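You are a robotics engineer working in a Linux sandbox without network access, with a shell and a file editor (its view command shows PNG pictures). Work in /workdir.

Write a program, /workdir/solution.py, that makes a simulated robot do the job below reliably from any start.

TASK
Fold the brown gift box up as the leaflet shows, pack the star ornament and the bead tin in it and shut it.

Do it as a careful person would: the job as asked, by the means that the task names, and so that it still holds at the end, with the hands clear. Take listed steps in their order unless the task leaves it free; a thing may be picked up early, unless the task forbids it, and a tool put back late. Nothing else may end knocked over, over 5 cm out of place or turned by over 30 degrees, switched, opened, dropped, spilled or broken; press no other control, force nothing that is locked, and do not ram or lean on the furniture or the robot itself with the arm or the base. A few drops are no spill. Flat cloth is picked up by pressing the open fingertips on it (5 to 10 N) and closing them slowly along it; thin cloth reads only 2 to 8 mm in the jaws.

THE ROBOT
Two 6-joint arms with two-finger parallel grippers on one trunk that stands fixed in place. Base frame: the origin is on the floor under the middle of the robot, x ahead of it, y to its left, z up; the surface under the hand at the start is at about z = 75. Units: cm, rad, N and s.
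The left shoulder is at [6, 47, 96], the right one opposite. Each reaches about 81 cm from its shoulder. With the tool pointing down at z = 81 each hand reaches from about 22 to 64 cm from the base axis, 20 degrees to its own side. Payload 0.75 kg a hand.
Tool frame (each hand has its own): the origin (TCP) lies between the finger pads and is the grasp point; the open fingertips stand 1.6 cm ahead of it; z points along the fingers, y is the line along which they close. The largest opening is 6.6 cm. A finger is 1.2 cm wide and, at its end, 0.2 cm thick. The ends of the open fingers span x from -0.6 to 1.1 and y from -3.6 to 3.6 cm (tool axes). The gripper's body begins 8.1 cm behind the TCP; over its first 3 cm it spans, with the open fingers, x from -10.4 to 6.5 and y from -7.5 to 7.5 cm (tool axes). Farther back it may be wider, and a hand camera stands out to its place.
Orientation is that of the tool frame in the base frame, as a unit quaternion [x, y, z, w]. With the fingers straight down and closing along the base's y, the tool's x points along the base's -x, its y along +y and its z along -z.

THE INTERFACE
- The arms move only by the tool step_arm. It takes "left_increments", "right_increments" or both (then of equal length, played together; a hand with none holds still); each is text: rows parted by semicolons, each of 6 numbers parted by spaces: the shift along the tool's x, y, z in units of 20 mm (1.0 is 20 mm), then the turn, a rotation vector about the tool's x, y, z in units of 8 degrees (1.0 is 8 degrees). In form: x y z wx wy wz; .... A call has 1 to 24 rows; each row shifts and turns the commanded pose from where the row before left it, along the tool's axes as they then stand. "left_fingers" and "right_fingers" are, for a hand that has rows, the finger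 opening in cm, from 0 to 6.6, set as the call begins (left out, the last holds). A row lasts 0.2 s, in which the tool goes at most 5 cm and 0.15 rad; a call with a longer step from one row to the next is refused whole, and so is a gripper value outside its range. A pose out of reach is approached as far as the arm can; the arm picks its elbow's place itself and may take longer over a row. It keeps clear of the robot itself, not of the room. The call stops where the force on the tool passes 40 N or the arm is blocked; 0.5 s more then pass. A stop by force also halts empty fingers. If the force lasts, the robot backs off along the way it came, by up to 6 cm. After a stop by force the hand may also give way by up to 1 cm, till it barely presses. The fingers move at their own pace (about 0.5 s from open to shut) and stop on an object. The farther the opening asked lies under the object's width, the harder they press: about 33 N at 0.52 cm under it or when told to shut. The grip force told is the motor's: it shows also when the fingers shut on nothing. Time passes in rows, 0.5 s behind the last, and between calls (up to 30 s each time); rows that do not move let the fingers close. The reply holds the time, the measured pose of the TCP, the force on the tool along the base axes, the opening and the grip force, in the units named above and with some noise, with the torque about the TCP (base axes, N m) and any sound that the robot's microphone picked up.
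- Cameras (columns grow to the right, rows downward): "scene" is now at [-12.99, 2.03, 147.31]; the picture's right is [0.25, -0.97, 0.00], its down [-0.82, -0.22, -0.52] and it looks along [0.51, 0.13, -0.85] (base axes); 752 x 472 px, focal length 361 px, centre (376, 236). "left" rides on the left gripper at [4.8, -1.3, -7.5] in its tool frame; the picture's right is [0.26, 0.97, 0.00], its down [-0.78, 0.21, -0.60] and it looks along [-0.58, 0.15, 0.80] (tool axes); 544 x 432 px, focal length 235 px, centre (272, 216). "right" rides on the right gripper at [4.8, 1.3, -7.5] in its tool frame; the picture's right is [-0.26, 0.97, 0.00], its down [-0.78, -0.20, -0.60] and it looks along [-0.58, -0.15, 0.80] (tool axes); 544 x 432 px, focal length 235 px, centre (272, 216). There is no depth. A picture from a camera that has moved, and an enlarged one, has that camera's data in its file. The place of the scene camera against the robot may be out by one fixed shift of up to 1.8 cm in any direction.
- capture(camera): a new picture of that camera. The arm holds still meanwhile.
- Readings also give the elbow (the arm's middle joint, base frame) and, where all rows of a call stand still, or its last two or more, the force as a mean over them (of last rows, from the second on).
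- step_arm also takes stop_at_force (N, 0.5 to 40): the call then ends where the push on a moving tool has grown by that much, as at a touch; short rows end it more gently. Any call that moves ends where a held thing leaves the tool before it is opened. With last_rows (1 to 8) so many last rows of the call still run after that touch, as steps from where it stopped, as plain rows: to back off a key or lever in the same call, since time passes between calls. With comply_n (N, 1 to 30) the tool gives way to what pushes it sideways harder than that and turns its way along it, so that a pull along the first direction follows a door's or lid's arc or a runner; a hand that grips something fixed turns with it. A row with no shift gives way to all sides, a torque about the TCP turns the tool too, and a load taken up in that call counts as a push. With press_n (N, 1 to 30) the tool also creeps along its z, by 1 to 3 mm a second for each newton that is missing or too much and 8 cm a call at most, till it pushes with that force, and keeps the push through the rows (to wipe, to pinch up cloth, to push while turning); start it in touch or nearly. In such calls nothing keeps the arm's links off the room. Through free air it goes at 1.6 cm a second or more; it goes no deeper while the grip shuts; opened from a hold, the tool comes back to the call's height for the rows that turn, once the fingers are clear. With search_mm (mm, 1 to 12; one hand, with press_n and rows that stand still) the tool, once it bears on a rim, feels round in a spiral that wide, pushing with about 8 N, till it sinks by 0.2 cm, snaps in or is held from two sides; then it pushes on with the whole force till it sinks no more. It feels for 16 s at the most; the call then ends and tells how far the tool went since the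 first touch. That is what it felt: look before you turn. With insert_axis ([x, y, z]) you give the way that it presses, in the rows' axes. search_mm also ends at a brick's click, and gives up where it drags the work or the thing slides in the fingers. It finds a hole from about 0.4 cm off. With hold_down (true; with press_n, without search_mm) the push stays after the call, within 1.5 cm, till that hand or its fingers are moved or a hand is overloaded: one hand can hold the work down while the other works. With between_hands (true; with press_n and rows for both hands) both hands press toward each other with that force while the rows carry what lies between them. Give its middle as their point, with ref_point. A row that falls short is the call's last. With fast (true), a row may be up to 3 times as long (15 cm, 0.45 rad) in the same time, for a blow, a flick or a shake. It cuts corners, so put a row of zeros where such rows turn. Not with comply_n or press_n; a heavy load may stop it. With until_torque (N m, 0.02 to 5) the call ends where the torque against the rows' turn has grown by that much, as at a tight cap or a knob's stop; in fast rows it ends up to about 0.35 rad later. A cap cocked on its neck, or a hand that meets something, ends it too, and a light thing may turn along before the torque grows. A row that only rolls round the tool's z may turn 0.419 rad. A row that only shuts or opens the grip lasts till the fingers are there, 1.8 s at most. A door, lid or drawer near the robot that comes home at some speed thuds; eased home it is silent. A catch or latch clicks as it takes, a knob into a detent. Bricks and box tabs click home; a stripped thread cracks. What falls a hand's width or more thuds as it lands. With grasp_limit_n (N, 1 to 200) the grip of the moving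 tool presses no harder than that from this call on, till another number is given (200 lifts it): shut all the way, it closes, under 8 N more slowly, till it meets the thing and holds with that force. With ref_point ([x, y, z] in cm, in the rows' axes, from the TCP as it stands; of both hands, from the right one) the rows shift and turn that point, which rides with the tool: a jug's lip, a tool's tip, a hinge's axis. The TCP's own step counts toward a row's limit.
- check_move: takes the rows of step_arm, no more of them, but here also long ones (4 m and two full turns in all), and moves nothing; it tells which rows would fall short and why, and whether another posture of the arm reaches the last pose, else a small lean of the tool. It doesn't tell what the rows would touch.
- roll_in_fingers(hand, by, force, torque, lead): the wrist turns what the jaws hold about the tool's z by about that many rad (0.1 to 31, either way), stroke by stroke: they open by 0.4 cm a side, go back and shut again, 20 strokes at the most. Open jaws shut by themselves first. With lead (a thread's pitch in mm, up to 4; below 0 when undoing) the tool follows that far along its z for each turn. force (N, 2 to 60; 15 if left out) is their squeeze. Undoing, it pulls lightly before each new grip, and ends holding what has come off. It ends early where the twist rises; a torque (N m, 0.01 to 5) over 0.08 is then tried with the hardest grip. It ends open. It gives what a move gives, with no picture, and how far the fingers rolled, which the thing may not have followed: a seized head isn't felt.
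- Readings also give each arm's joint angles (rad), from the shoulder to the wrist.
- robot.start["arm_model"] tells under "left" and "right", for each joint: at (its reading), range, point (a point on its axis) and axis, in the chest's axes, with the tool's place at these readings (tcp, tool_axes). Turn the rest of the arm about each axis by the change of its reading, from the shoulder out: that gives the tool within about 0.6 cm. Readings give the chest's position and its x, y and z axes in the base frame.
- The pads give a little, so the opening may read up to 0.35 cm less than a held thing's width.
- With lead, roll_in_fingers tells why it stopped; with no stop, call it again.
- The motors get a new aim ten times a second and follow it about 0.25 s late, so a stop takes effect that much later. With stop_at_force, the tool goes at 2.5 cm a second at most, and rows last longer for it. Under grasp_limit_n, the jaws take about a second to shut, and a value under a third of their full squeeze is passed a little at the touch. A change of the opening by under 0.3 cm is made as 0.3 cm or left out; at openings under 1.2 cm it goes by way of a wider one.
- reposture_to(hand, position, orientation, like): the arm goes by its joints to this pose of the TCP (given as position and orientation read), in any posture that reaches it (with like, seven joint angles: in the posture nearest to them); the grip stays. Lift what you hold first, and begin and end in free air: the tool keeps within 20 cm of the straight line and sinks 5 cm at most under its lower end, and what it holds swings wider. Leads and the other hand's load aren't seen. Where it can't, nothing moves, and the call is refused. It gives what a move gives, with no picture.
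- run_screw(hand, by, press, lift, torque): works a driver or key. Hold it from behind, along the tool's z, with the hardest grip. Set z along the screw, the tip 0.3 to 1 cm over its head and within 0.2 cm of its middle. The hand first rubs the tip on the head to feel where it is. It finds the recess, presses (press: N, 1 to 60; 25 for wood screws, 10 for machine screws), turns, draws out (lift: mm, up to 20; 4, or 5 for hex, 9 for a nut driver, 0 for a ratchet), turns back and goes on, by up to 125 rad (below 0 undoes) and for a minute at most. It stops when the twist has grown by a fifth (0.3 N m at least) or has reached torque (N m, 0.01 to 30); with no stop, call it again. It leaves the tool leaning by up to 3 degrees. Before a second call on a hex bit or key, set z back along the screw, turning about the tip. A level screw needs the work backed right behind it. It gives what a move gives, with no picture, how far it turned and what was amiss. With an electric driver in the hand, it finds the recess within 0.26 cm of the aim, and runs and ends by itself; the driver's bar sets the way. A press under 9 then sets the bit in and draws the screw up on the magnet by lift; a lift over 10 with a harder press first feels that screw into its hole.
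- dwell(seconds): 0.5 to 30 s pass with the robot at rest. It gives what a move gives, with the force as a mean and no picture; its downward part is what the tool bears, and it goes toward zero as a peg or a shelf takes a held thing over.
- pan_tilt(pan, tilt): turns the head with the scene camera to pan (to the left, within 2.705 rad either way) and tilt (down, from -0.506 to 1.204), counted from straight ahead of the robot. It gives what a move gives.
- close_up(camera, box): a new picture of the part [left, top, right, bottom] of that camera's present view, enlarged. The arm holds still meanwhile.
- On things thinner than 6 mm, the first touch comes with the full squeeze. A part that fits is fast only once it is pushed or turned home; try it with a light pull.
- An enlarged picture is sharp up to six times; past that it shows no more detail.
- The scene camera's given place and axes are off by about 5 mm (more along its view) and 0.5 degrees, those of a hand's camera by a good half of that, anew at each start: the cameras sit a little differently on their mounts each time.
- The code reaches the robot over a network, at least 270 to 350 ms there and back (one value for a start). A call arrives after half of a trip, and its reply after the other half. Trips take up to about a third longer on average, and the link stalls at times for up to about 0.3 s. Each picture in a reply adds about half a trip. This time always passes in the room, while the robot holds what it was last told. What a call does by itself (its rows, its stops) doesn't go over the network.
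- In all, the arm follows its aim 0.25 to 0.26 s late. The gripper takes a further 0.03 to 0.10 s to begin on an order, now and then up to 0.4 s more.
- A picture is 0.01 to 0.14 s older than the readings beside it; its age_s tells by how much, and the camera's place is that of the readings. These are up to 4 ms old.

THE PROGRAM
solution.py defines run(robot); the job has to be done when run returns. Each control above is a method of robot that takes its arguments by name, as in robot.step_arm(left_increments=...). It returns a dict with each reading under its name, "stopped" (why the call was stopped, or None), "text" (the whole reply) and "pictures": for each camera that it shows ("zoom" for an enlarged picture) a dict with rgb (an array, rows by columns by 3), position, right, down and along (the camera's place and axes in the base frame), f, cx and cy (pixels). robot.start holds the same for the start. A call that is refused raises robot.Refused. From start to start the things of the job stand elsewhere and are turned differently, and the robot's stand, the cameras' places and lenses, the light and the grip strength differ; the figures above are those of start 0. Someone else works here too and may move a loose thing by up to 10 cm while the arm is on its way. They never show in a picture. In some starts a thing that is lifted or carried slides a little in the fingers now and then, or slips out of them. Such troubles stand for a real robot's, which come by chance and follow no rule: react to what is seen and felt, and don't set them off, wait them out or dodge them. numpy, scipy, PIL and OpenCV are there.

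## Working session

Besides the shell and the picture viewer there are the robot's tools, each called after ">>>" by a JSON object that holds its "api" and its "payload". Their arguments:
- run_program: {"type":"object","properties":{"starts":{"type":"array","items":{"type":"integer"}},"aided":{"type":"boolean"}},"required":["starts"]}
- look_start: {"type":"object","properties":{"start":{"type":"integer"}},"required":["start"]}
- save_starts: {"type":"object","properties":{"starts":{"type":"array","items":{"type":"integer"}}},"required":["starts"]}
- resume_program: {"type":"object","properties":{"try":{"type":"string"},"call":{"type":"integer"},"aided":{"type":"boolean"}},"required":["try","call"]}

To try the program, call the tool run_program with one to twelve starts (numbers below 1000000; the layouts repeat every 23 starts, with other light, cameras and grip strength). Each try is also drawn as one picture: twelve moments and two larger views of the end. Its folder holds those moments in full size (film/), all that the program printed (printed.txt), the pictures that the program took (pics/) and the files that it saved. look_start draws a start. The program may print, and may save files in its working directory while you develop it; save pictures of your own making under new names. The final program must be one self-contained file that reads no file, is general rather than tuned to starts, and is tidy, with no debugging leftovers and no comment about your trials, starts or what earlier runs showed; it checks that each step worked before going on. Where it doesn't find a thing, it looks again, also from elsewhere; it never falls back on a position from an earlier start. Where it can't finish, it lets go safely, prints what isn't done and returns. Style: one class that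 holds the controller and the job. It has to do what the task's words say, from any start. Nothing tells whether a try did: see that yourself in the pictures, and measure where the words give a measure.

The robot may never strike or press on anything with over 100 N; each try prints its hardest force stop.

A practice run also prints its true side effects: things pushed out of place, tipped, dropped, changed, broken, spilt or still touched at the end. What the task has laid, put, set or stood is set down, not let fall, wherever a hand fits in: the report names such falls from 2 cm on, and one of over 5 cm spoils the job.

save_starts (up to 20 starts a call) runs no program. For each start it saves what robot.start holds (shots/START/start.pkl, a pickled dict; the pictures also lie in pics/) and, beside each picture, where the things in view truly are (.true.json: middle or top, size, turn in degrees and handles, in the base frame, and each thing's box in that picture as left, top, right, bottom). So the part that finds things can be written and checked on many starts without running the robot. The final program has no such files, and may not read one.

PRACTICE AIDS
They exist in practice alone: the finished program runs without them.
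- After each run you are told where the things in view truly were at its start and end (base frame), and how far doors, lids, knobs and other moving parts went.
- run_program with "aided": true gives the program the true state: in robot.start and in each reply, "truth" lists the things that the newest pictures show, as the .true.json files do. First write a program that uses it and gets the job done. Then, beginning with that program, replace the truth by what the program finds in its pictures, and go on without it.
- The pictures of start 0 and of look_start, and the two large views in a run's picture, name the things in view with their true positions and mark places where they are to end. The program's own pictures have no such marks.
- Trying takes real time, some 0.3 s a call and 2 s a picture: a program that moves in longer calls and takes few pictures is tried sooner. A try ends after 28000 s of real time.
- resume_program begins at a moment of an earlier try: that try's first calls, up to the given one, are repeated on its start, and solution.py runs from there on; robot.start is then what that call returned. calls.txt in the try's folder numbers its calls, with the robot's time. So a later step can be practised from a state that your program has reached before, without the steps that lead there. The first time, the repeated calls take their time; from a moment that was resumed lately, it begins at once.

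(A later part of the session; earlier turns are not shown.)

```bash
cd /workdir; cat src/c_control.py
```

```text
# ---------------------------------------------------------------------------- the program

# The estimate holds the box's place, its creases, and the errors of each camera and of the arm that bears it.
PLACE, ANGLES = slice(0, 3), slice(3, 17)
ERRORS = {'left': slice(17, 29), 'right': slice(29, 41), 'scene': slice(41, 47)}
ARM_DOUBT = (.35, .35, .3, .008, .008, .008, .012, .01, .01, .04, .03, .03)
ARM_DRIFT = (.05,) * 3 + (.001,) * 9
SCENE_DOUBT = (1.2,) * 3 + (.01,) * 3
MOVE_COST = 2


class GiftBoxJob:
    """The controller of both arms, the eyes, the planner and the steps of the job.

    A step that goes wrong raises RuntimeError; the hands then let go, the box is looked at and the step is tried anew.
    """

    def __init__(self, robot):
        self.robot, self.reply = robot, robot.start
        self.state = np.zeros(47)
        self.spread = np.diag(np.r_[5, 5, 10, [.3] * 14, ARM_DOUBT, ARM_DOUBT, SCENE_DOUBT] ** 2)
        self.unsure = {}
        self.arms = {hand: Record(command=self.reading(hand), aim=self.joints(hand), trend=np.zeros(6), bias=np.zeros(6),
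                                  load=np.zeros(3), flip=0., gripping=False, holding=False, mount=None)
                     for hand in HANDS}
        self.engaged, self.clicks = [], 0
        self.head = self.mat = self.places = None
        self.obstacles, self.clutter, self.things = [], [], {}
        self.stages, self.chosen = job_stages(), None

    # ------------------------------------------------------------------------ the estimate

    def box(self):
        return lying(self.state[PLACE], MAT_HEIGHT)

    def shape(self):
        return dict(zip(NAMES[1:], self.state[ANGLES]))

    def angle(self, *names):
        return sum(self.shape()[name] for name in names)

    def doubt(self, index, deviation):
        index = np.arange(len(self.state))[index]
        self.spread[index, index] += np.square(deviation)

    def expect(self, angles):
        """Note where creases should come to rest; the next look checks them over their whole range."""
        for name, angle in angles.items():
            self.unsure.setdefault(name, self.angle(name))
            self.state[ANGLES][NAMES.index(name) - 1] = angle

    # ------------------------------------------------------------------------ the arms

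    def reading(self, hand):
        pose = shift(*self.reply[f'{hand}_position'])
        pose[:3, :3] = Rotation.from_quat(self.reply[f'{hand}_orientation']).as_matrix()
        return pose

    def joints(self, hand):
        return backward(hand, self.reading(hand))[0]

    def opening(self, hand):
        return self.reply[f'{hand}_opening']

    def tool(self, hand, joints):
        """Where the tool truly is at these joint readings."""
        error = self.state[ERRORS[hand]]
        return shift(*error[:3]) @ forward(hand, joints + error[6:])[-1]

    def solve(self, hand, tool):
        error = self.state[ERRORS[hand]]
        joints, slack = backward(hand, shift(*-error[:3]) @ tool)
        return joints - error[6:], slack

    def attainable(self, hand, tool):
        joints, slack = self.solve(hand, tool)
        return slack > .25 and joint_margin(joints) > .01

    def tool_for(self, hand, tip):
        return self.box() @ tip @ rz(self.arms[hand].flip) @ TIP_TO_TOOL

    def tip(self, hand, measured=False):
        """The tip frame that a hand aims at, or has got to."""
        tool = self.tool(hand, self.joints(hand) if measured else self.arms[hand].aim)
        return inverse(self.box()) @ tool @ inverse(rz(self.arms[hand].flip) @ TIP_TO_TOOL)

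    def interpolate(self, hand, steps, pace, swing):
        """Joint angles and forces, row by row, for steps that are tip frames or pairs of one and a force."""
        arm = self.arms[hand]
        rows, pose, load = [(arm.aim, arm.load)], self.tool(hand, arm.aim), arm.load
        for step in steps:
            tip, force = step if isinstance(step, tuple) else (step, np.zeros(3))
            goal, force = self.tool_for(hand, tip), self.box()[:3, :3] @ force
            count = max(np.linalg.norm(goal[:3, 3] - pose[:3, 3]) / pace, np.linalg.norm(force - load) / 6,
                        np.degrees(np.linalg.norm(rotation_between(pose, goal))) / swing, 1)
            for part in np.linspace(0, 1, int(np.ceil(count - .05)) + 1)[1:]:
                between = blend(pose, goal, part)
                joints = self.solve(hand, between)[0]
                if not self.attainable(hand, between) or np.abs(joints - rows[-1][0]).max() > 1:
                    raise RuntimeError(f'the {hand} arm cannot reach that far')
                rows.append((joints, load + part * (force - load)))
            pose, load = goal, force
        return rows[1:]

    def compensate(self, hand, joints, force):
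        """The pose to command so that the soft, sticking joints reach their aim and bear the force."""
        arm = self.arms[hand]
        change = joints - arm.aim
        arm.aim, arm.load, arm.trend = joints, force, np.clip(arm.trend + change / .002, -1, 1)
        points, axes = joint_axes(hand, joints)
        place = forward(hand, joints)[-1][:3, 3]
        give = np.cross(axes, place - points) @ force / JOINT_STIFFNESS
        friction = np.array([4, .25 * np.hypot(*(place - SHOULDER[hand])[:2]), 7.5, 3, 2, 6]) * 1e-3
        held = np.clip(np.abs(give) / friction, 0, 1) * (np.abs(change) < .002)
        return forward(hand, joints - arm.bias + give + friction * arm.trend * (1 - held))[-1]

    def call(self, control, **arguments):
        try:
            reply = getattr(self.robot, control)(**arguments)
        except self.robot.Refused as refusal:
            raise RuntimeError(f'{control} was refused: {refusal}') from None
        self.reply = {**self.reply, **reply}
        self.clicks += reply['text'].count('click')
        return reply

    def pause(self, seconds):
        self.call('dwell', seconds=seconds)

    def forget_command(self, hand):
        arm = self.arms[hand]
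        arm.command, arm.aim, arm.trend, arm.load = self.reading(hand), self.joints(hand), np.zeros(6), np.zeros(3)

    def send(self, commands, jaws, **options):
        """Play the commanded poses of one or both hands together; card that is only pushed may slide off the fingers."""
        last, rows = {hand: self.arms[hand].command for hand in commands}, []
        for index in range(max(map(len, commands.values()))):
            goals = {hand: poses[min(index, len(poses) - 1)] for hand, poses in commands.items()}
            count = 1 + int(max(max(np.linalg.norm((goals[hand] - last[hand])[:3, 3]) / 4.9,
                                    np.linalg.norm(rotation_between(last[hand], goals[hand])) / .147) for hand in goals))
            rows += [{hand: blend(last[hand], goals[hand], (k + 1) / count) for hand in goals} for k in range(count)]
            last = goals
        options.update({f'{hand}_fingers': float(np.clip(width, 0, WIDE)) for hand, width in jaws.items() if width is not None})
        for first in range(0, len(rows), 24):
            for hand in commands:
                poses = [row[hand] for row in rows[first:first + 24]]
                options[f'{hand}_increments'] = increments([self.arms[hand].command] + poses)
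                self.arms[hand].command = poses[-1]
            reply = self.call('step_arm', **options)
            slip = re.search(r'row (\d+) \((\w+) hand\): the held thing left', reply['stopped'] or '')
            if slip and not self.arms[slip[2]].holding:
                for hand in commands:
                    self.arms[hand].command = self.reading(hand)
                return self.send({hand: [row[hand] for row in rows[first + int(slip[1]) - 1:]] for hand in commands}, jaws, **options)
            halted = [hand for hand in commands if reply['stopped'] or f'{hand} hand out of reach' in reply['text']]
            for hand in halted:
                self.forget_command(hand)
            if halted:
                raise RuntimeError(reply['stopped'] or 'a move fell short')

    def play(self, rows, jaws, free=False, **options):
        before = {hand: self.arms[hand].aim for hand in rows}
        self.send({hand: [self.compensate(hand, *row) for row in rows[hand]] for hand in rows}, jaws, **options)
        for hand in rows if free else ():
            arm = self.arms[hand]
            miss = np.clip(self.joints(hand) - arm.aim, -.02, .02) * (np.abs(arm.aim - before[hand]) > .01)
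            arm.bias = np.clip(arm.bias + .4 * miss, -.04, .04)

    def go(self, hand, *steps, jaws=None, pace=3., swing=6.5, wait=0, **options):
        """Move one hand; `free` tells that it ends in free air, where its steady miss can be learnt."""
        rows = self.interpolate(hand, steps, pace, swing)
        self.play({hand: rows + rows[-1:] * wait}, {hand: jaws}, **options)

    def go_together(self, paths, pace=3., swing=6.5):
        self.play({hand: self.interpolate(hand, steps, pace, swing) for hand, steps in paths.items()}, {})

    def settle(self, hand, *steps, jaws=None):
        """Move through free air and take out what miss is left."""
        arm = self.arms[hand]
        self.go(hand, *steps, jaws=jaws, free=True)
        self.engaged += [hand] * (hand not in self.engaged)
        for _ in range(3):
            if np.linalg.norm((self.tip(hand, True) - self.tip(hand))[:3, 3]) < .15:
                break
            miss, bias = self.joints(hand) - arm.aim, arm.bias
            arm.trend = np.where(np.abs(miss) > .002, -np.sign(miss), arm.trend)
            arm.bias = bias + .8 * miss
            self.go(hand, steps[-1])
            arm.bias = bias + .3 * miss

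    def grip(self, hand, jaws, rows=3, force=200):
        self.send({hand: [self.arms[hand].command] * rows}, {hand: jaws}, grasp_limit_n=force)

    def seize(self, hand, least=.1, most=.6, force=200):
        """Shut the jaws and make sure that what they hold is as thick as it should be."""
        self.arms[hand].gripping = True
        self.grip(hand, 0, 3 if force > 30 else 8, force)
        if not least < self.opening(hand) < most:
            raise RuntimeError(f'the {hand} jaws hold {self.opening(hand):.1f} cm')
        self.arms[hand].holding = True

    def elbow_room(self, hand, tools, opening):
        """How much nearer to the other arm a hand in these poses might come."""
        other = HANDS[1 - HANDS.index(hand)]
        centres, radii = arm_balls(hand, tools, opening)
        others, other_radii = arm_balls(other, self.tool(other, self.arms[other].aim), self.opening(other))
        gaps = cdist(centres.reshape(-1, 3), others).reshape(centres.shape[:-1] + (-1,)) - other_radii - radii[:, None]
        return gaps.min((-1, -2)) - ARM_GUARD

    def withdraw(self, hand, distance=4.5):
        """Let go and back out along the fingers, as far as there is room."""
        arm = self.arms[hand]
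        if hand not in self.engaged:
            return
        tip, jaws = self.tip(hand), max(2.5, self.opening(hand) + 1.6) if arm.gripping else None
        exits = [pose for pose in [back_off(tip, distance * part) for part in (1, .75, .5)] + [above(tip, 2)]
                 if self.attainable(hand, self.tool_for(hand, pose))]
        arm.gripping = arm.holding = False
        self.engaged.remove(hand)
        if exits:
            clear = max(exits, key=lambda pose: min(.5, self.elbow_room(hand, self.tool_for(hand, pose), jaws or 0)))
            self.go(hand, *[tip] * (2 if jaws else 1), clear, jaws=jaws, free=True)
        else:
            self.grip(hand, jaws)

    def travel(self, hand, goal, jaws=None):
        """Take the tool to a pose by the shortest of some joint-space routes that keeps clear of everything."""
        self.withdraw(hand)
        if not self.attainable(hand, goal):
            raise RuntimeError(f'the {hand} arm cannot reach that far')
        arm = self.arms[hand]

        def escapes(pose):
            home = unit(SHOULDER[hand][:2] - pose[:2, 3])
            poses = [shift(*home * back, up) @ pose for up, back in ((0, 0), (3, 0), (3, 4), (7, 2), (8, 9), (14, 6), (20, 14))]
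            return [self.solve(hand, pose)[0] for pose in poses if self.attainable(hand, pose)]

        end = self.solve(hand, goal)[0]
        starts, ends = escapes(self.tool(hand, arm.aim)) or [arm.aim], escapes(goal)
        routes = np.array([(arm.aim, a, middle, b, end) for a in starts for b in ends
                           for middle in ((a + b) / 2, self.solve(hand, PARKED[hand])[0])])
        samples = np.concatenate([np.linspace(routes[:, k], routes[:, k + 1], count, axis=1)[:, 1:]
                                  for k, count in enumerate((4, 9, 9, 4))], 1)
        tools, opening = self.tool(hand, samples), max(self.opening(hand), jaws or 0)
        between = self.elbow_room(hand, tools, opening)
        solids = [TABLE] + self.obstacles + panel_blocks(self.shape(), self.box())
        solids += panel_blocks({**self.shape(), **self.unsure}, self.box(), np.array(NAMES)[~carried_by(self.unsure)])
        gap = np.minimum(between, clearance(*arm_balls(hand, tools, opening), solids))
        length = np.linalg.norm(np.diff(routes, axis=1), axis=-1).sum(-1)
        for best in np.argsort(length + .1 * (np.maximum(0, 3 - gap) ** 2).sum(-1) + 5 * np.maximum(0, 1 - gap.min(-1)))[:12]:
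            if between[best].min() > 2 or self.allowed(hand, samples[best, 2:]):
                break
        else:
            raise RuntimeError(f'the {hand} arm has the other in its way')
        rows = [joints for a, b in zip(routes[best], routes[best, 1:])
                for joints in np.linspace(a, b, int(np.ceil(np.linalg.norm((b - a) * (1.5, 1.5, 1.2, 1, 1, 1)) / .125 - .01)) + 1)[1:]]
        self.play({hand: [(joints, np.zeros(3)) for joints in rows or [end]]}, {hand: jaws}, free=True)

    def allowed(self, hand, path):
        """Whether the robot's own guard lets a hand pass through these joint angles."""
        arm = self.arms[hand]
        rows = increments([arm.command, *forward(hand, path - arm.bias)[-1]])
        try:
            return 'other arm' not in self.robot.check_move(**{f'{hand}_increments': rows})['text']
        except self.robot.Refused:
            return False

    def parked(self, hand):
        return np.linalg.norm((self.tool(hand, self.arms[hand].aim) - PARKED[hand])[:3, 3]) < 4

    def park(self, hand):
        if not self.parked(hand):
            self.travel(hand, PARKED[hand])
```

```bash
cd /workdir; cat src/d_vision.py src/e_planner.py
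```

```text
    # ------------------------------------------------------------------------ the eyes

    def camera_pose(self, view):
        error = self.state[ERRORS[view.camera]]
        askew = twist((0, 0, 0), error[3:6])
        if view.camera == 'scene':
            return shift(*error[:3]) @ view.pose @ askew
        mount = self.arms[view.camera].mount
        return self.tool(view.camera, view.joints) @ inverse(TIP_TO_TOOL) @ askew @ TIP_TO_TOOL @ mount

    def pixels(self, view, points):
        return project(view, inverse(self.camera_pose(view)), points)

    def snap(self, camera, around=None):
        """Take a picture; that of the scene camera is enlarged around the given points, else around the box."""
        if camera == 'scene':
            rims = np.vstack([rim_points(self.shape()), rim_points({**self.shape(), **self.unsure})])
            seen = self.pixels(self.head, apply(self.box(), rims) if around is None else around)
            low, high = seen.min(0) - 14, seen.max(0) + 14
            corners = np.r_[np.maximum(low, 0), np.minimum(high, self.head.size)]
            picture = self.call('close_up', camera=camera, box=[int(value) for value in corners])['pictures']['zoom']
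        else:
            picture = self.call('capture', camera=camera)['pictures'][camera]
        view = develop(camera, picture)
        if camera != 'scene':
            view.joints = self.joints(camera)
            if self.arms[camera].mount is None:
                self.arms[camera].mount = camera_mount(view)
        return view

    def evidence(self, view):
        """+1 for card on the mat, -1 for bare mat, 0 for what tells nothing."""
        if self.mat is None:
            return view.card - view.green
        camera, (width, height) = self.camera_pose(view), view.size
        rays = np.c_[(grid(range(0, height, 4), range(0, width, 4))[:, ::-1] + 1.5 - view.centre) / view.focus,
                     np.ones(-(-width // 4) * -(-height // 4))] @ camera[:3, :3].T
        ground = camera[:3, 3] + rays * ((camera[2, 3] - MAT_HEIGHT) / np.maximum(-rays[:, 2], 1e-3))[:, None]
        free = ((ground[:, :2] > self.mat[0] + 1) & (ground[:, :2] < self.mat[1] - 1)).all(1)
        free &= clearance(ground[:, None], 1., self.clutter) > 0
        free = cv2.resize(free.reshape(-1, -(-width // 4)).astype(np.float32), (width, height))
        return view.card * free - view.green

    def search(self, view, image, points, weights, place, height, spans, steps):
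        """The place (x, y, yaw) near a guess where weighted points collect the most from an image, and that sum."""
        camera = inverse(self.camera_pose(view))
        scale = view.focus / max(5., np.linalg.norm(apply(camera, [(*place[:2], height)])))
        for step in steps:
            soft = np.pad(cv2.GaussianBlur(image, (0, 0), max(.5, .4 * step[0] * scale)), 1)
            offsets = grid(*(np.arange(-round(span / size), round(span / size) + 1) * size
                             for span, size in zip(spans, (step[0], *step))))
            scores = []
            for part in np.array_split(offsets, len(offsets) // 2000 + 1):
                seen = project(view, camera @ lying(place + part, height), points)
                column, row = np.moveaxis(np.clip(np.rint(seen), -1, view.size).astype(int) + 1, -1, 0)
                scores.append(soft[row, column] @ weights)
            scores = np.concatenate(scores)
            best = np.argmax(scores - .002 * np.linalg.norm(offsets / (1, 1, 5), axis=1) / step[0] ** .5)
            place, spans = place + offsets[best], (step[0], step[0], min(spans[2], step[1]))
        return place, scores[best]

    def sight_box(self, view, spans):
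        """Find the box roughly by its silhouette and pull the estimate toward it; tells how well it matched."""
        shape, camera = self.shape(), self.camera_pose(view)
        eye, bare = (inverse(self.box()) @ camera)[:3, 3], ~carried_by(self.unsure)[PIECES.panel]
        for state in (shape, {**shape, **self.unsure}):
            bare &= np.isinf(first_hit(panel_frames(state), eye, rim_points(shape, -.5), -1))
        points = np.vstack([rim_points(shape, inset)[bare] for inset in (.5, -.5)])
        steps = [step for step in ((1.6, 6), (.6, 2), (.25, .8)) if step[0] < spans[0] / 2]
        place, score = self.search(view, self.evidence(view), points, np.repeat((1, -1), bare.sum()) / len(points),
                                   self.state[PLACE].copy(), MAT_HEIGHT, spans, steps)
        if view.camera == 'scene':
            self.state[PLACE] = place
            return score
        rays, prior = apply(inverse(camera) @ lying(place, MAT_HEIGHT), points), (self.state.copy(), inverse(self.spread))
        inside = (np.abs(project(view, np.eye(4), rays) / view.size - .5) < .5).all(1)
        for _ in range(3):
            camera, model = self.camera_pose(view), apply(self.box(), points[inside])
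            ways = [unit(np.cross(rays[inside] @ camera[:3, :3].T, camera[:3, axis])) for axis in (0, 1)]
            self.update([(self.sensitivity(view, model, across, 0), ((camera[:3, 3] - model) * across).sum(1), np.ones(len(model)))
                         for across in ways], *prior)
        return score

    def sensitivity(self, view, points, across, panels):
        """How far points of the box seem to move along `across` for each number of the estimate."""
        def about(pivots, axes):
            return np.einsum('ni,nki->nk', across, np.cross(axes, points[:, None] - pivots))

        frames, camera = self.box() @ panel_frames(self.shape()), self.camera_pose(view)
        rates = np.zeros((len(points), len(self.state)))
        rates[:, PLACE] = np.c_[across[:, :2], np.radians(about(frames[0, :3, 3], [(0, 0, 1)]))]
        rates[:, ANGLES] = np.radians(about(frames[1:, :3, 3], frames[1:, :3, 0])) * CARRIES[panels, 1:]
        if view.camera == 'scene':
            rates[:, ERRORS['scene']] = -np.c_[across, about(camera[:3, 3], camera[:3, :3].T)]
        else:
            error = self.state[ERRORS[view.camera]]
            tips = self.tool(view.camera, view.joints) @ inverse(TIP_TO_TOOL)
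            pivots, axes = joint_axes(view.camera, view.joints + error[6:])
            rates[:, ERRORS[view.camera]] = -np.c_[across, about(tips[:3, 3], tips[:3, :3].T), about(pivots + error[:3], axes)]
        return rates

    def update(self, rows, prior, information):
        """One Gauss-Newton step on rows of (sensitivity, offset, weight); gives the new information matrix."""
        rates, offsets, weights = (np.concatenate(part) for part in zip(*rows))
        total = information + rates.T @ (rates * weights[:, None])
        self.state += np.linalg.solve(total, rates.T @ (weights * offsets) + information @ (prior - self.state))
        return total

    def edges(self, view, shape, panels, reach):
        """Look for the visible outline pieces of some panels within about `reach` of where they should be."""
        camera, frames = self.camera_pose(view), self.box() @ panel_frames(shape)
        eye, chosen = camera[:3, 3], np.flatnonzero(panels[PIECES.panel])
        frame = frames[PIECES.panel[chosen]]
        along, outward, points = (np.einsum('nij,nj->ni', frame[:, :3, :3], part[chosen])
                                  for part in (PIECES.along, PIECES.outward, PIECES.centre))
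        points = points + frame[:, :3, 3]
        across = unit(np.cross(along, points - eye))
        across *= np.sign((across * outward).sum(1))[:, None]
        slant = (frame[:, :3, 2] * across).sum(1)
        points = points + frame[:, :3, 2] * np.sign(slant)[:, None] * CARD / 2
        cut_face = CARD * np.abs(slant) * (((eye - points) * outward).sum(1) > 0)
        depth = first_hit(frames, eye, points + .06 * across, PIECES.panel[chosen])
        distance, bare = (points - eye) @ camera[:3, 2], np.isinf(depth)
        inside = (np.abs(project(view, inverse(camera), points) / view.size - .5) < .485).all(1)
        keep = inside & (distance > 3) & (depth > -.25) & (bare | ~PIECES.crease[chosen])
        chosen, points, along, across, cut_face, distance, bare = (
            part[keep] for part in (chosen, points, along, across, cut_face, distance, bare))
        step = np.maximum(.06, distance / view.focus)[:, None]
        count = int(np.clip(2.2 * reach / .06, 3, 18)) + 7
        offsets = np.arange(-count, count + 1) * step
        lines = points[:, None] + along[:, None] * (PIECES.size[chosen, None] * np.linspace(-.4, .4, 6))[..., None]
        seen = project(view, inverse(camera), lines[:, None] + (offsets[..., None] * across[:, None])[:, :, None])
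        score = edge_scores(view, seen, bare, np.rint(cut_face[:, None] / step).astype(int))
        peak = (score[:, 1:-1] >= score[:, :-2]) & (score[:, 1:-1] > score[:, 2:])
        gated = score[:, 1:-1] * peak * np.exp(-.5 * (offsets[:, 1:-1] / np.maximum(reach, 1.2 * step)) ** 2)
        rows, best = np.arange(len(score)), gated.argmax(1) + 1
        before, at, after = (score[rows, best + k] for k in (-1, 0, 1))
        offset = offsets[rows, best] + step[:, 0] * np.clip(.5 * (before - after) / np.minimum(before - 2 * at + after, -1e-6), -.5, .5)
        return Record(panel=PIECES.panel[chosen], size=PIECES.size[chosen], points=points, across=across, offset=offset,
                      strength=np.minimum(gated.max(1, initial=0), 1), pixel=distance / view.focus,
                      open=sample(view.open, seen[:, count]).mean(1) > .9)

    def fit(self, views, panels, reaches):
        """Refine the whole estimate on the edges of some panels; gives the new information matrix."""
        prior, information = self.state.copy(), inverse(self.spread)
        for reach in reaches:
            rows = []
            for view in views:
                found = self.edges(view, self.shape(), panels, reach)
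                weight = found.size * (found.strength > .2) * found.strength / (.15 ** 2 + (1.5 * found.pixel) ** 2)
                weight /= 1 + (found.offset / (reach / 2.5 + found.pixel / 2)) ** 2
                rows.append((self.sensitivity(view, found.points, found.across, found.panel), found.offset, weight))
            total = self.update(rows, prior, information)
        return total

    def coverage(self, view, shape, evidence):
        """The evidence for card inside the box's outline, in square cm."""
        corners = apply(self.box() @ panel_frames(shape), np.pad(OUTLINES, ((0, 0), (0, 0), (0, 1))))
        camera = inverse(self.camera_pose(view))
        mask = np.zeros(evidence.shape, np.uint8)
        for outline in apply(camera, corners):
            outline = clip_near(outline)
            if len(outline):
                cv2.fillPoly(mask, [np.rint(8 * project(view, np.eye(4), outline)).astype(np.int32)], 1, shift=3)
        distance = np.linalg.norm(apply(camera, self.box()[None, :3, 3]))
        return cv2.sumElems(evidence * mask)[0] * (distance / view.focus) ** 2

    def scan(self, views):
        """Try the unsure creases at all their angles, from how they should be and from how they were; keep the best."""
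        names, expected = [name for name in NAMES if name in self.unsure], self.shape()
        evidence = [self.evidence(view) for view in views]

        def support(creases, shape):
            panels = carried_by(creases)
            total = -sum(min(abs(shape[name] - expected[name]), 20) for name in names) / 10
            for view, image in zip(views, evidence):
                found = self.edges(view, shape, panels, .12)
                total += (found.size * found.open * (found.strength - .3)).sum() + .5 * self.coverage(view, shape, image)
            return total

        def improve(shape):
            for name in [name for name in names if name != 'top'] * min(len(names), 2):
                trials = [{**shape, name: angle} for angle in np.arange(-12, 97, 2.5)]
                child = {'back': 'lid', 'lid': 'flap', 'front': 'inner'}.get(name)
                if child in names:
                    trials += [{**trial, child: shape[child] + shape[name] - trial[name]} for trial in trials[::2]]
                shape = max(trials, key=partial(support, [name]))
            return shape

        starts = [expected, {**expected, **self.unsure}][:len(names)]
        self.state[ANGLES] = list(max(map(improve, starts), key=partial(support, names)).values())

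    def refit(self, views, searching=False):
        """Bring the estimate up to date from pictures taken while the box lay still; a search settles the unsure creases."""
        self.doubt(PLACE, (.25, .25, 1) if self.engaged else (1, 1, 3))
        self.doubt(ANGLES, [12. if name in self.unsure and name != 'top' else 1.5 for name in NAMES[1:]])
        for view in views:
            self.doubt(ERRORS[view.camera], 0 if view.camera == 'scene' else ARM_DRIFT)
        if searching and self.unsure:
            self.fit(views, ~carried_by(self.unsure), (.5, .3, .2))
            self.scan(views)
            self.unsure = {}
        self.spread = inverse(self.fit(views, np.ones(len(NAMES), bool), (.5, .35, .25, .18, .14, .14)))

    def look_down(self):
        """A picture from the head in which the box has been sighted, and whether the box lay where it was thought to."""
        stayed = True
        for _ in range(3):
            before, view = self.state[PLACE].copy(), self.snap('scene')
            self.sight_box(view, (13, 13, 30))
            if np.abs((self.state[PLACE] - before) / (1.5, 1.5, 5)).max() < 1:
                break
            stayed = False
        return view, stayed

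    def survey(self):
        """Find the mat and what else lies on it; whatever is beyond its sides counts as occupied."""
        self.head = view = develop('scene', self.call('capture', camera='scene')['pictures']['scene'])
        xs, ys = np.arange(18, 90, .5), np.arange(-75, 55, .5)
        seen = self.pixels(view, grid(xs, ys, [MAT_HEIGHT])).reshape(len(xs), len(ys), 2)
        green = cv2.morphologyEx((sample(view.green, seen) > .5).astype(np.uint8), cv2.MORPH_CLOSE, np.ones((3, 3)))
        _, labels, stats, _ = cv2.connectedComponentsWithStats(green)
        rows, columns = np.nonzero(green.astype(bool) & (stats[labels, cv2.CC_STAT_AREA] > 200))
        if not len(rows):
            return False
        self.mat = np.percentile(np.c_[xs[rows], ys[columns]], (.3, 99.7), axis=0)
        (near, right), (far, left) = self.mat
        self.clutter = []
        if self.state[PLACE].any():
            ground = grid(xs, ys, [MAT_HEIGHT])
            rays = unit(ground - self.camera_pose(view)[:3, 3])
            box = clearance((ground[:, None] - rays[:, None] * np.arange(0, 26, 1.5)[:, None]), 1.1,
                            panel_blocks(self.shape(), self.box())) < 0
            other = ((ground[:, :2] > self.mat[0] + .7) & (ground[:, :2] < (min(far, 62), left - .7))).all(1) & ~box
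            other = other.reshape(green.shape) & ~green.astype(bool)
            other = cv2.morphologyEx(other.astype(np.uint8), cv2.MORPH_OPEN, np.ones((5, 5)))
            for contour in cv2.findContours(other, cv2.RETR_EXTERNAL, cv2.CHAIN_APPROX_SIMPLE)[0]:
                centre, size, yaw = cv2.minAreaRect(np.c_[xs[contour[:, 0, 1]], ys[contour[:, 0, 0]]].astype(np.float32))
                half = np.array(size) / 2 + .3
                self.clutter.append(block((*-half, -1), (*half, 2.4), shift(*centre, MAT_HEIGHT) @ rz(yaw)))
        self.obstacles = self.clutter + [
            block((-99, -199, 0), (19, 199, 84.5)), block((72, -199, 0), (199, 199, 140)),
            block((30, -199, 0), (199, right - 2, 85)), block((0, left + 1, 0), (199, 199, 81))]
        return True

    def find_thing(self, name, view, guess, spans):
        """Where the star or the tin is seen, with the height that it stands at, or None."""
        thing = THINGS[name]
        turns = 36 if name == 'star ornament' else 0
        place, height = np.array(guess, float), MAT_HEIGHT + BOARD_HEIGHT
        for steps in ([(.7, 12), (.2, 4)], [(.2, 3), (.07, 1)]):
            place, score = self.search(view, getattr(view, thing.colour), *thing.marks, place, height, (*spans, turns), steps)
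            height, spans, turns = self.floor(place), (.8, .8), min(turns, 6)
        return Record(place=place, height=height, score=score) if score > .45 else None

    def floor(self, place):
        """The height of what lies under a place: the base of the box, the board or the mat."""
        point = np.array([(*place[:2], MAT_HEIGHT)])
        if np.abs(apply(inverse(self.box()), point)[0, :2]).max() < 7.6:
            return MAT_HEIGHT + CARD
        boards = [part for part in self.clutter if part[2][:2].max() > 6.5]
        return MAT_HEIGHT + BOARD_HEIGHT * (clearance(point, 0, boards) < 0)

    # ------------------------------------------------------------------------ the planner

    def strain(self, hand, places, task, obstacles=None):
        """What each way of doing a task costs a hand, with the box at each of the places."""
        balls, costs = hand_balls(task.opening), []
        for some in np.array_split(places, task.tools.size * len(places) // 500000 + 1):
            tools = lying(some, MAT_HEIGHT)[:, None, None] @ task.tools
            joints, slack = self.solve(hand, tools)
            cost = (task.costs + shortfall(joint_margin(joints).min(-1) - .03, .25) + shortfall(slack.min(-1) - task.slack, 2.5)
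                    + .1 * np.abs(joints[..., 5]).max(-1) + BARRED * (np.abs(np.diff(joints, axis=-2)) > 3.3).any((-1, -2)))
            viable = cost < BARRED
            centres = apply(tools[viable], balls[:, :3])
            off_mat = ((centres[..., -2:, 0] < self.mat[0, 0] + 1) & (centres[..., -2:, 2] < MAT_HEIGHT + 1.3)).any((-1, -2))
            cost[viable] += shortfall(clearance(centres, balls[:, 3], obstacles or self.obstacles).min(-1) + .2, 1.5) + BARRED * off_mat
            costs.append(cost)
        return np.vstack(costs)

    def crowding(self, places, shape):
        """What it costs that the box comes near other things, or that its base leaves the mat."""
        rim = apply(lying(places, MAT_HEIGHT), rim_points(shape))
        return (shortfall(clearance(rim, 0, self.obstacles) - .3, 1.2)
                + shortfall(rim[..., PIECES.panel == 0, 0].min(-1) - self.mat[0, 0] + 3.5, 3.5))

    def passage(self):
        """What it costs to slide the box to each of the places."""
        here = self.state[PLACE]
        costs = self.crowding(np.linspace(here, self.places, 6), self.shape())
        return np.maximum(0, costs[1:].max(0) - costs[0]) + np.linalg.norm((self.places - here) / (20, 20, 60), axis=1)

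    def weigh(self, key, places):
        """The cost of a stage for each place of the box, leading hand and way, and the other hand's best ways."""
        first, *others = self.stages[key].tasks
        costs = np.stack([self.strain(hand, places, first) for hand in HANDS], 1)
        partners = np.zeros((len(others),) + costs.shape, np.int16)
        middle = lying(places.mean(0), MAT_HEIGHT)
        for lead, (hand, other) in enumerate((HANDS, HANDS[::-1])):
            for number, task in enumerate(others):
                helping = self.strain(other, places, task)
                mine, theirs = (part.min(0) < part.min() + 6 for part in (costs[:, lead], helping))
                clash = shortfall(arm_gaps(arm_balls(hand, middle @ first.tools[mine, -number:], first.opening),
                                           arm_balls(other, middle @ task.tools[theirs], task.opening)) - ARM_GUARD, 3.5)
                costs[:, lead, ~mine] += BARRED
                for row, offers in enumerate(helping[:, theirs]):
                    costs[row, lead, mine] += (clash + offers).min(1)
                    partners[number, row, lead, mine] = np.flatnonzero(theirs)[(clash + offers).argmin(1)]
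        return costs, partners

    def plan(self):
        """Work out, from the last stage backward, what each place of the box is worth for the rest of the job."""
        (near, right), (_, left) = self.mat
        places = grid(np.arange(near + 6, near + 23, 2), np.arange(max(right + 15, -28), min(left - 15, 28), 1.5),
                      180 * round(self.state[2] / 180) + np.arange(-37.5, 55, 7.5))
        crowding = {key: self.crowding(places, stage.shape) for key, stage in self.stages.items()}
        self.places = places[np.min(list(crowding.values()), 0) < BARRED]
        later = np.zeros(len(self.places))
        for key, stage in reversed(self.stages.items()):
            crowding = self.crowding(self.places, stage.shape)
            stage.later, stage.table = later, np.full((len(self.places),) + stage.used.shape, 3. * BARRED)
            stage.table[crowding < BARRED] = self.weigh(key, self.places[crowding < BARRED])[0]
            stage.table += crowding[:, None, None]
            worth = stage.table.min((1, 2)) + later
            later = np.minimum(worth - worth.min(), MOVE_COST)

    def choose(self, key, extra=0., held=None):
        """The hands and ways for a stage with the box where it is, and their cost; a way that has failed loses favour."""
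        stage = self.stages[key]
        costs, partners = self.weigh(key, self.state[None, PLACE])
        costs = costs[0] + extra + stage.used
        lead, option = held.index if held else np.unravel_index(costs.argmin(), costs.shape)
        ways = [way_of(stage.tasks[0], lead, option)]
        ways += [way_of(task, 1 - lead, partner[0, lead, option]) for task, partner in zip(stage.tasks[1:], partners)]
        return ways, costs[lead, option]

    def begin(self, key, extra=0.):
        """Move the box first if that pays, then share the stage's tasks out between the hands."""
        stage = self.stages[key]
        worth = (stage.table + extra).min((1, 2)) + stage.later
        for price in (MOVE_COST, 3 * MOVE_COST, BARRED, None):
            ways, cost = self.choose(key, extra)
            nearest = np.linalg.norm((self.places - self.state[PLACE]) / (1, 1, 4), axis=1).argmin()
            if price is None or not self.move_box(worth, cost + stage.later[nearest] - price):
                break
        self.chosen = key, ways[0].index
        return ways

    def move_box(self, worth, bid):
        """Take the box by a standing wall to a better place, if there is one that is worth less than the bid."""
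        walls = ['front'] if self.locked() else [name for name in ('right side', 'left side') if self.angle(name) > 62]
        if worth.min() >= bid or not walls:
            return False
        self.survey()
        worth, offers = worth + self.passage(), []
        for name in walls:
            grips = holding_front() if name == 'front' else carrying(name, self.angle(name))
            for lead, hand in enumerate(HANDS):
                effort = np.maximum(self.strain(hand, self.places, grips), self.strain(hand, self.state[None, PLACE], grips))
                costs = (worth[:, None] + effort / 3 + BARRED * (effort > BARRED)).min(0)
                offers.append((costs.min(), name, way_of(grips, lead, costs.argmin())))
        cost, name, way = min(offers, key=lambda offer: offer[0])
        if cost >= bid + 1:
            return False
        if name == 'front':
            self.hold_front(way)
        else:
            self.take(way, lambda: side_grip(name, way, self.angle(name)))
        self.haul(way.hand, worth - self.passage())
        self.review()
        return True

    def haul(self, hand, worth, lift=.3):
        """Slide the box, held by a wall, to the best of the places that this grip can take it to."""
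        tip, here = self.tip(hand), self.state[PLACE].copy()
        tool = tip @ rz(self.arms[hand].flip) @ TIP_TO_TOOL
        grip = Record(tools=np.array([[tool, back_off(tool, 4)]]), costs=0, opening=1, slack=.5)
        effort = self.strain(hand, self.places, grip)[:, 0]
        swing = np.abs(self.solve(hand, lying(self.places, MAT_HEIGHT) @ tool)[0] - self.arms[hand].aim).max(1)
        there = self.places[np.argmin(worth + self.passage() + effort / 3 + BARRED * ((effort > BARRED) | (swing > 2.5)))]
        path = inverse(self.box()) @ lying(np.linspace(here, there, 4), MAT_HEIGHT) @ tip
        try:
            self.go(hand, *above(path, lift), path[-1], pace=1.5, swing=4)
        finally:
            moved = inverse(self.box()) @ self.tool(hand, self.arms[hand].aim) @ inverse(tool)
            self.state[PLACE] = np.r_[place_of(self.box() @ moved)[:2], here[2] + place_of(moved)[2]]
```

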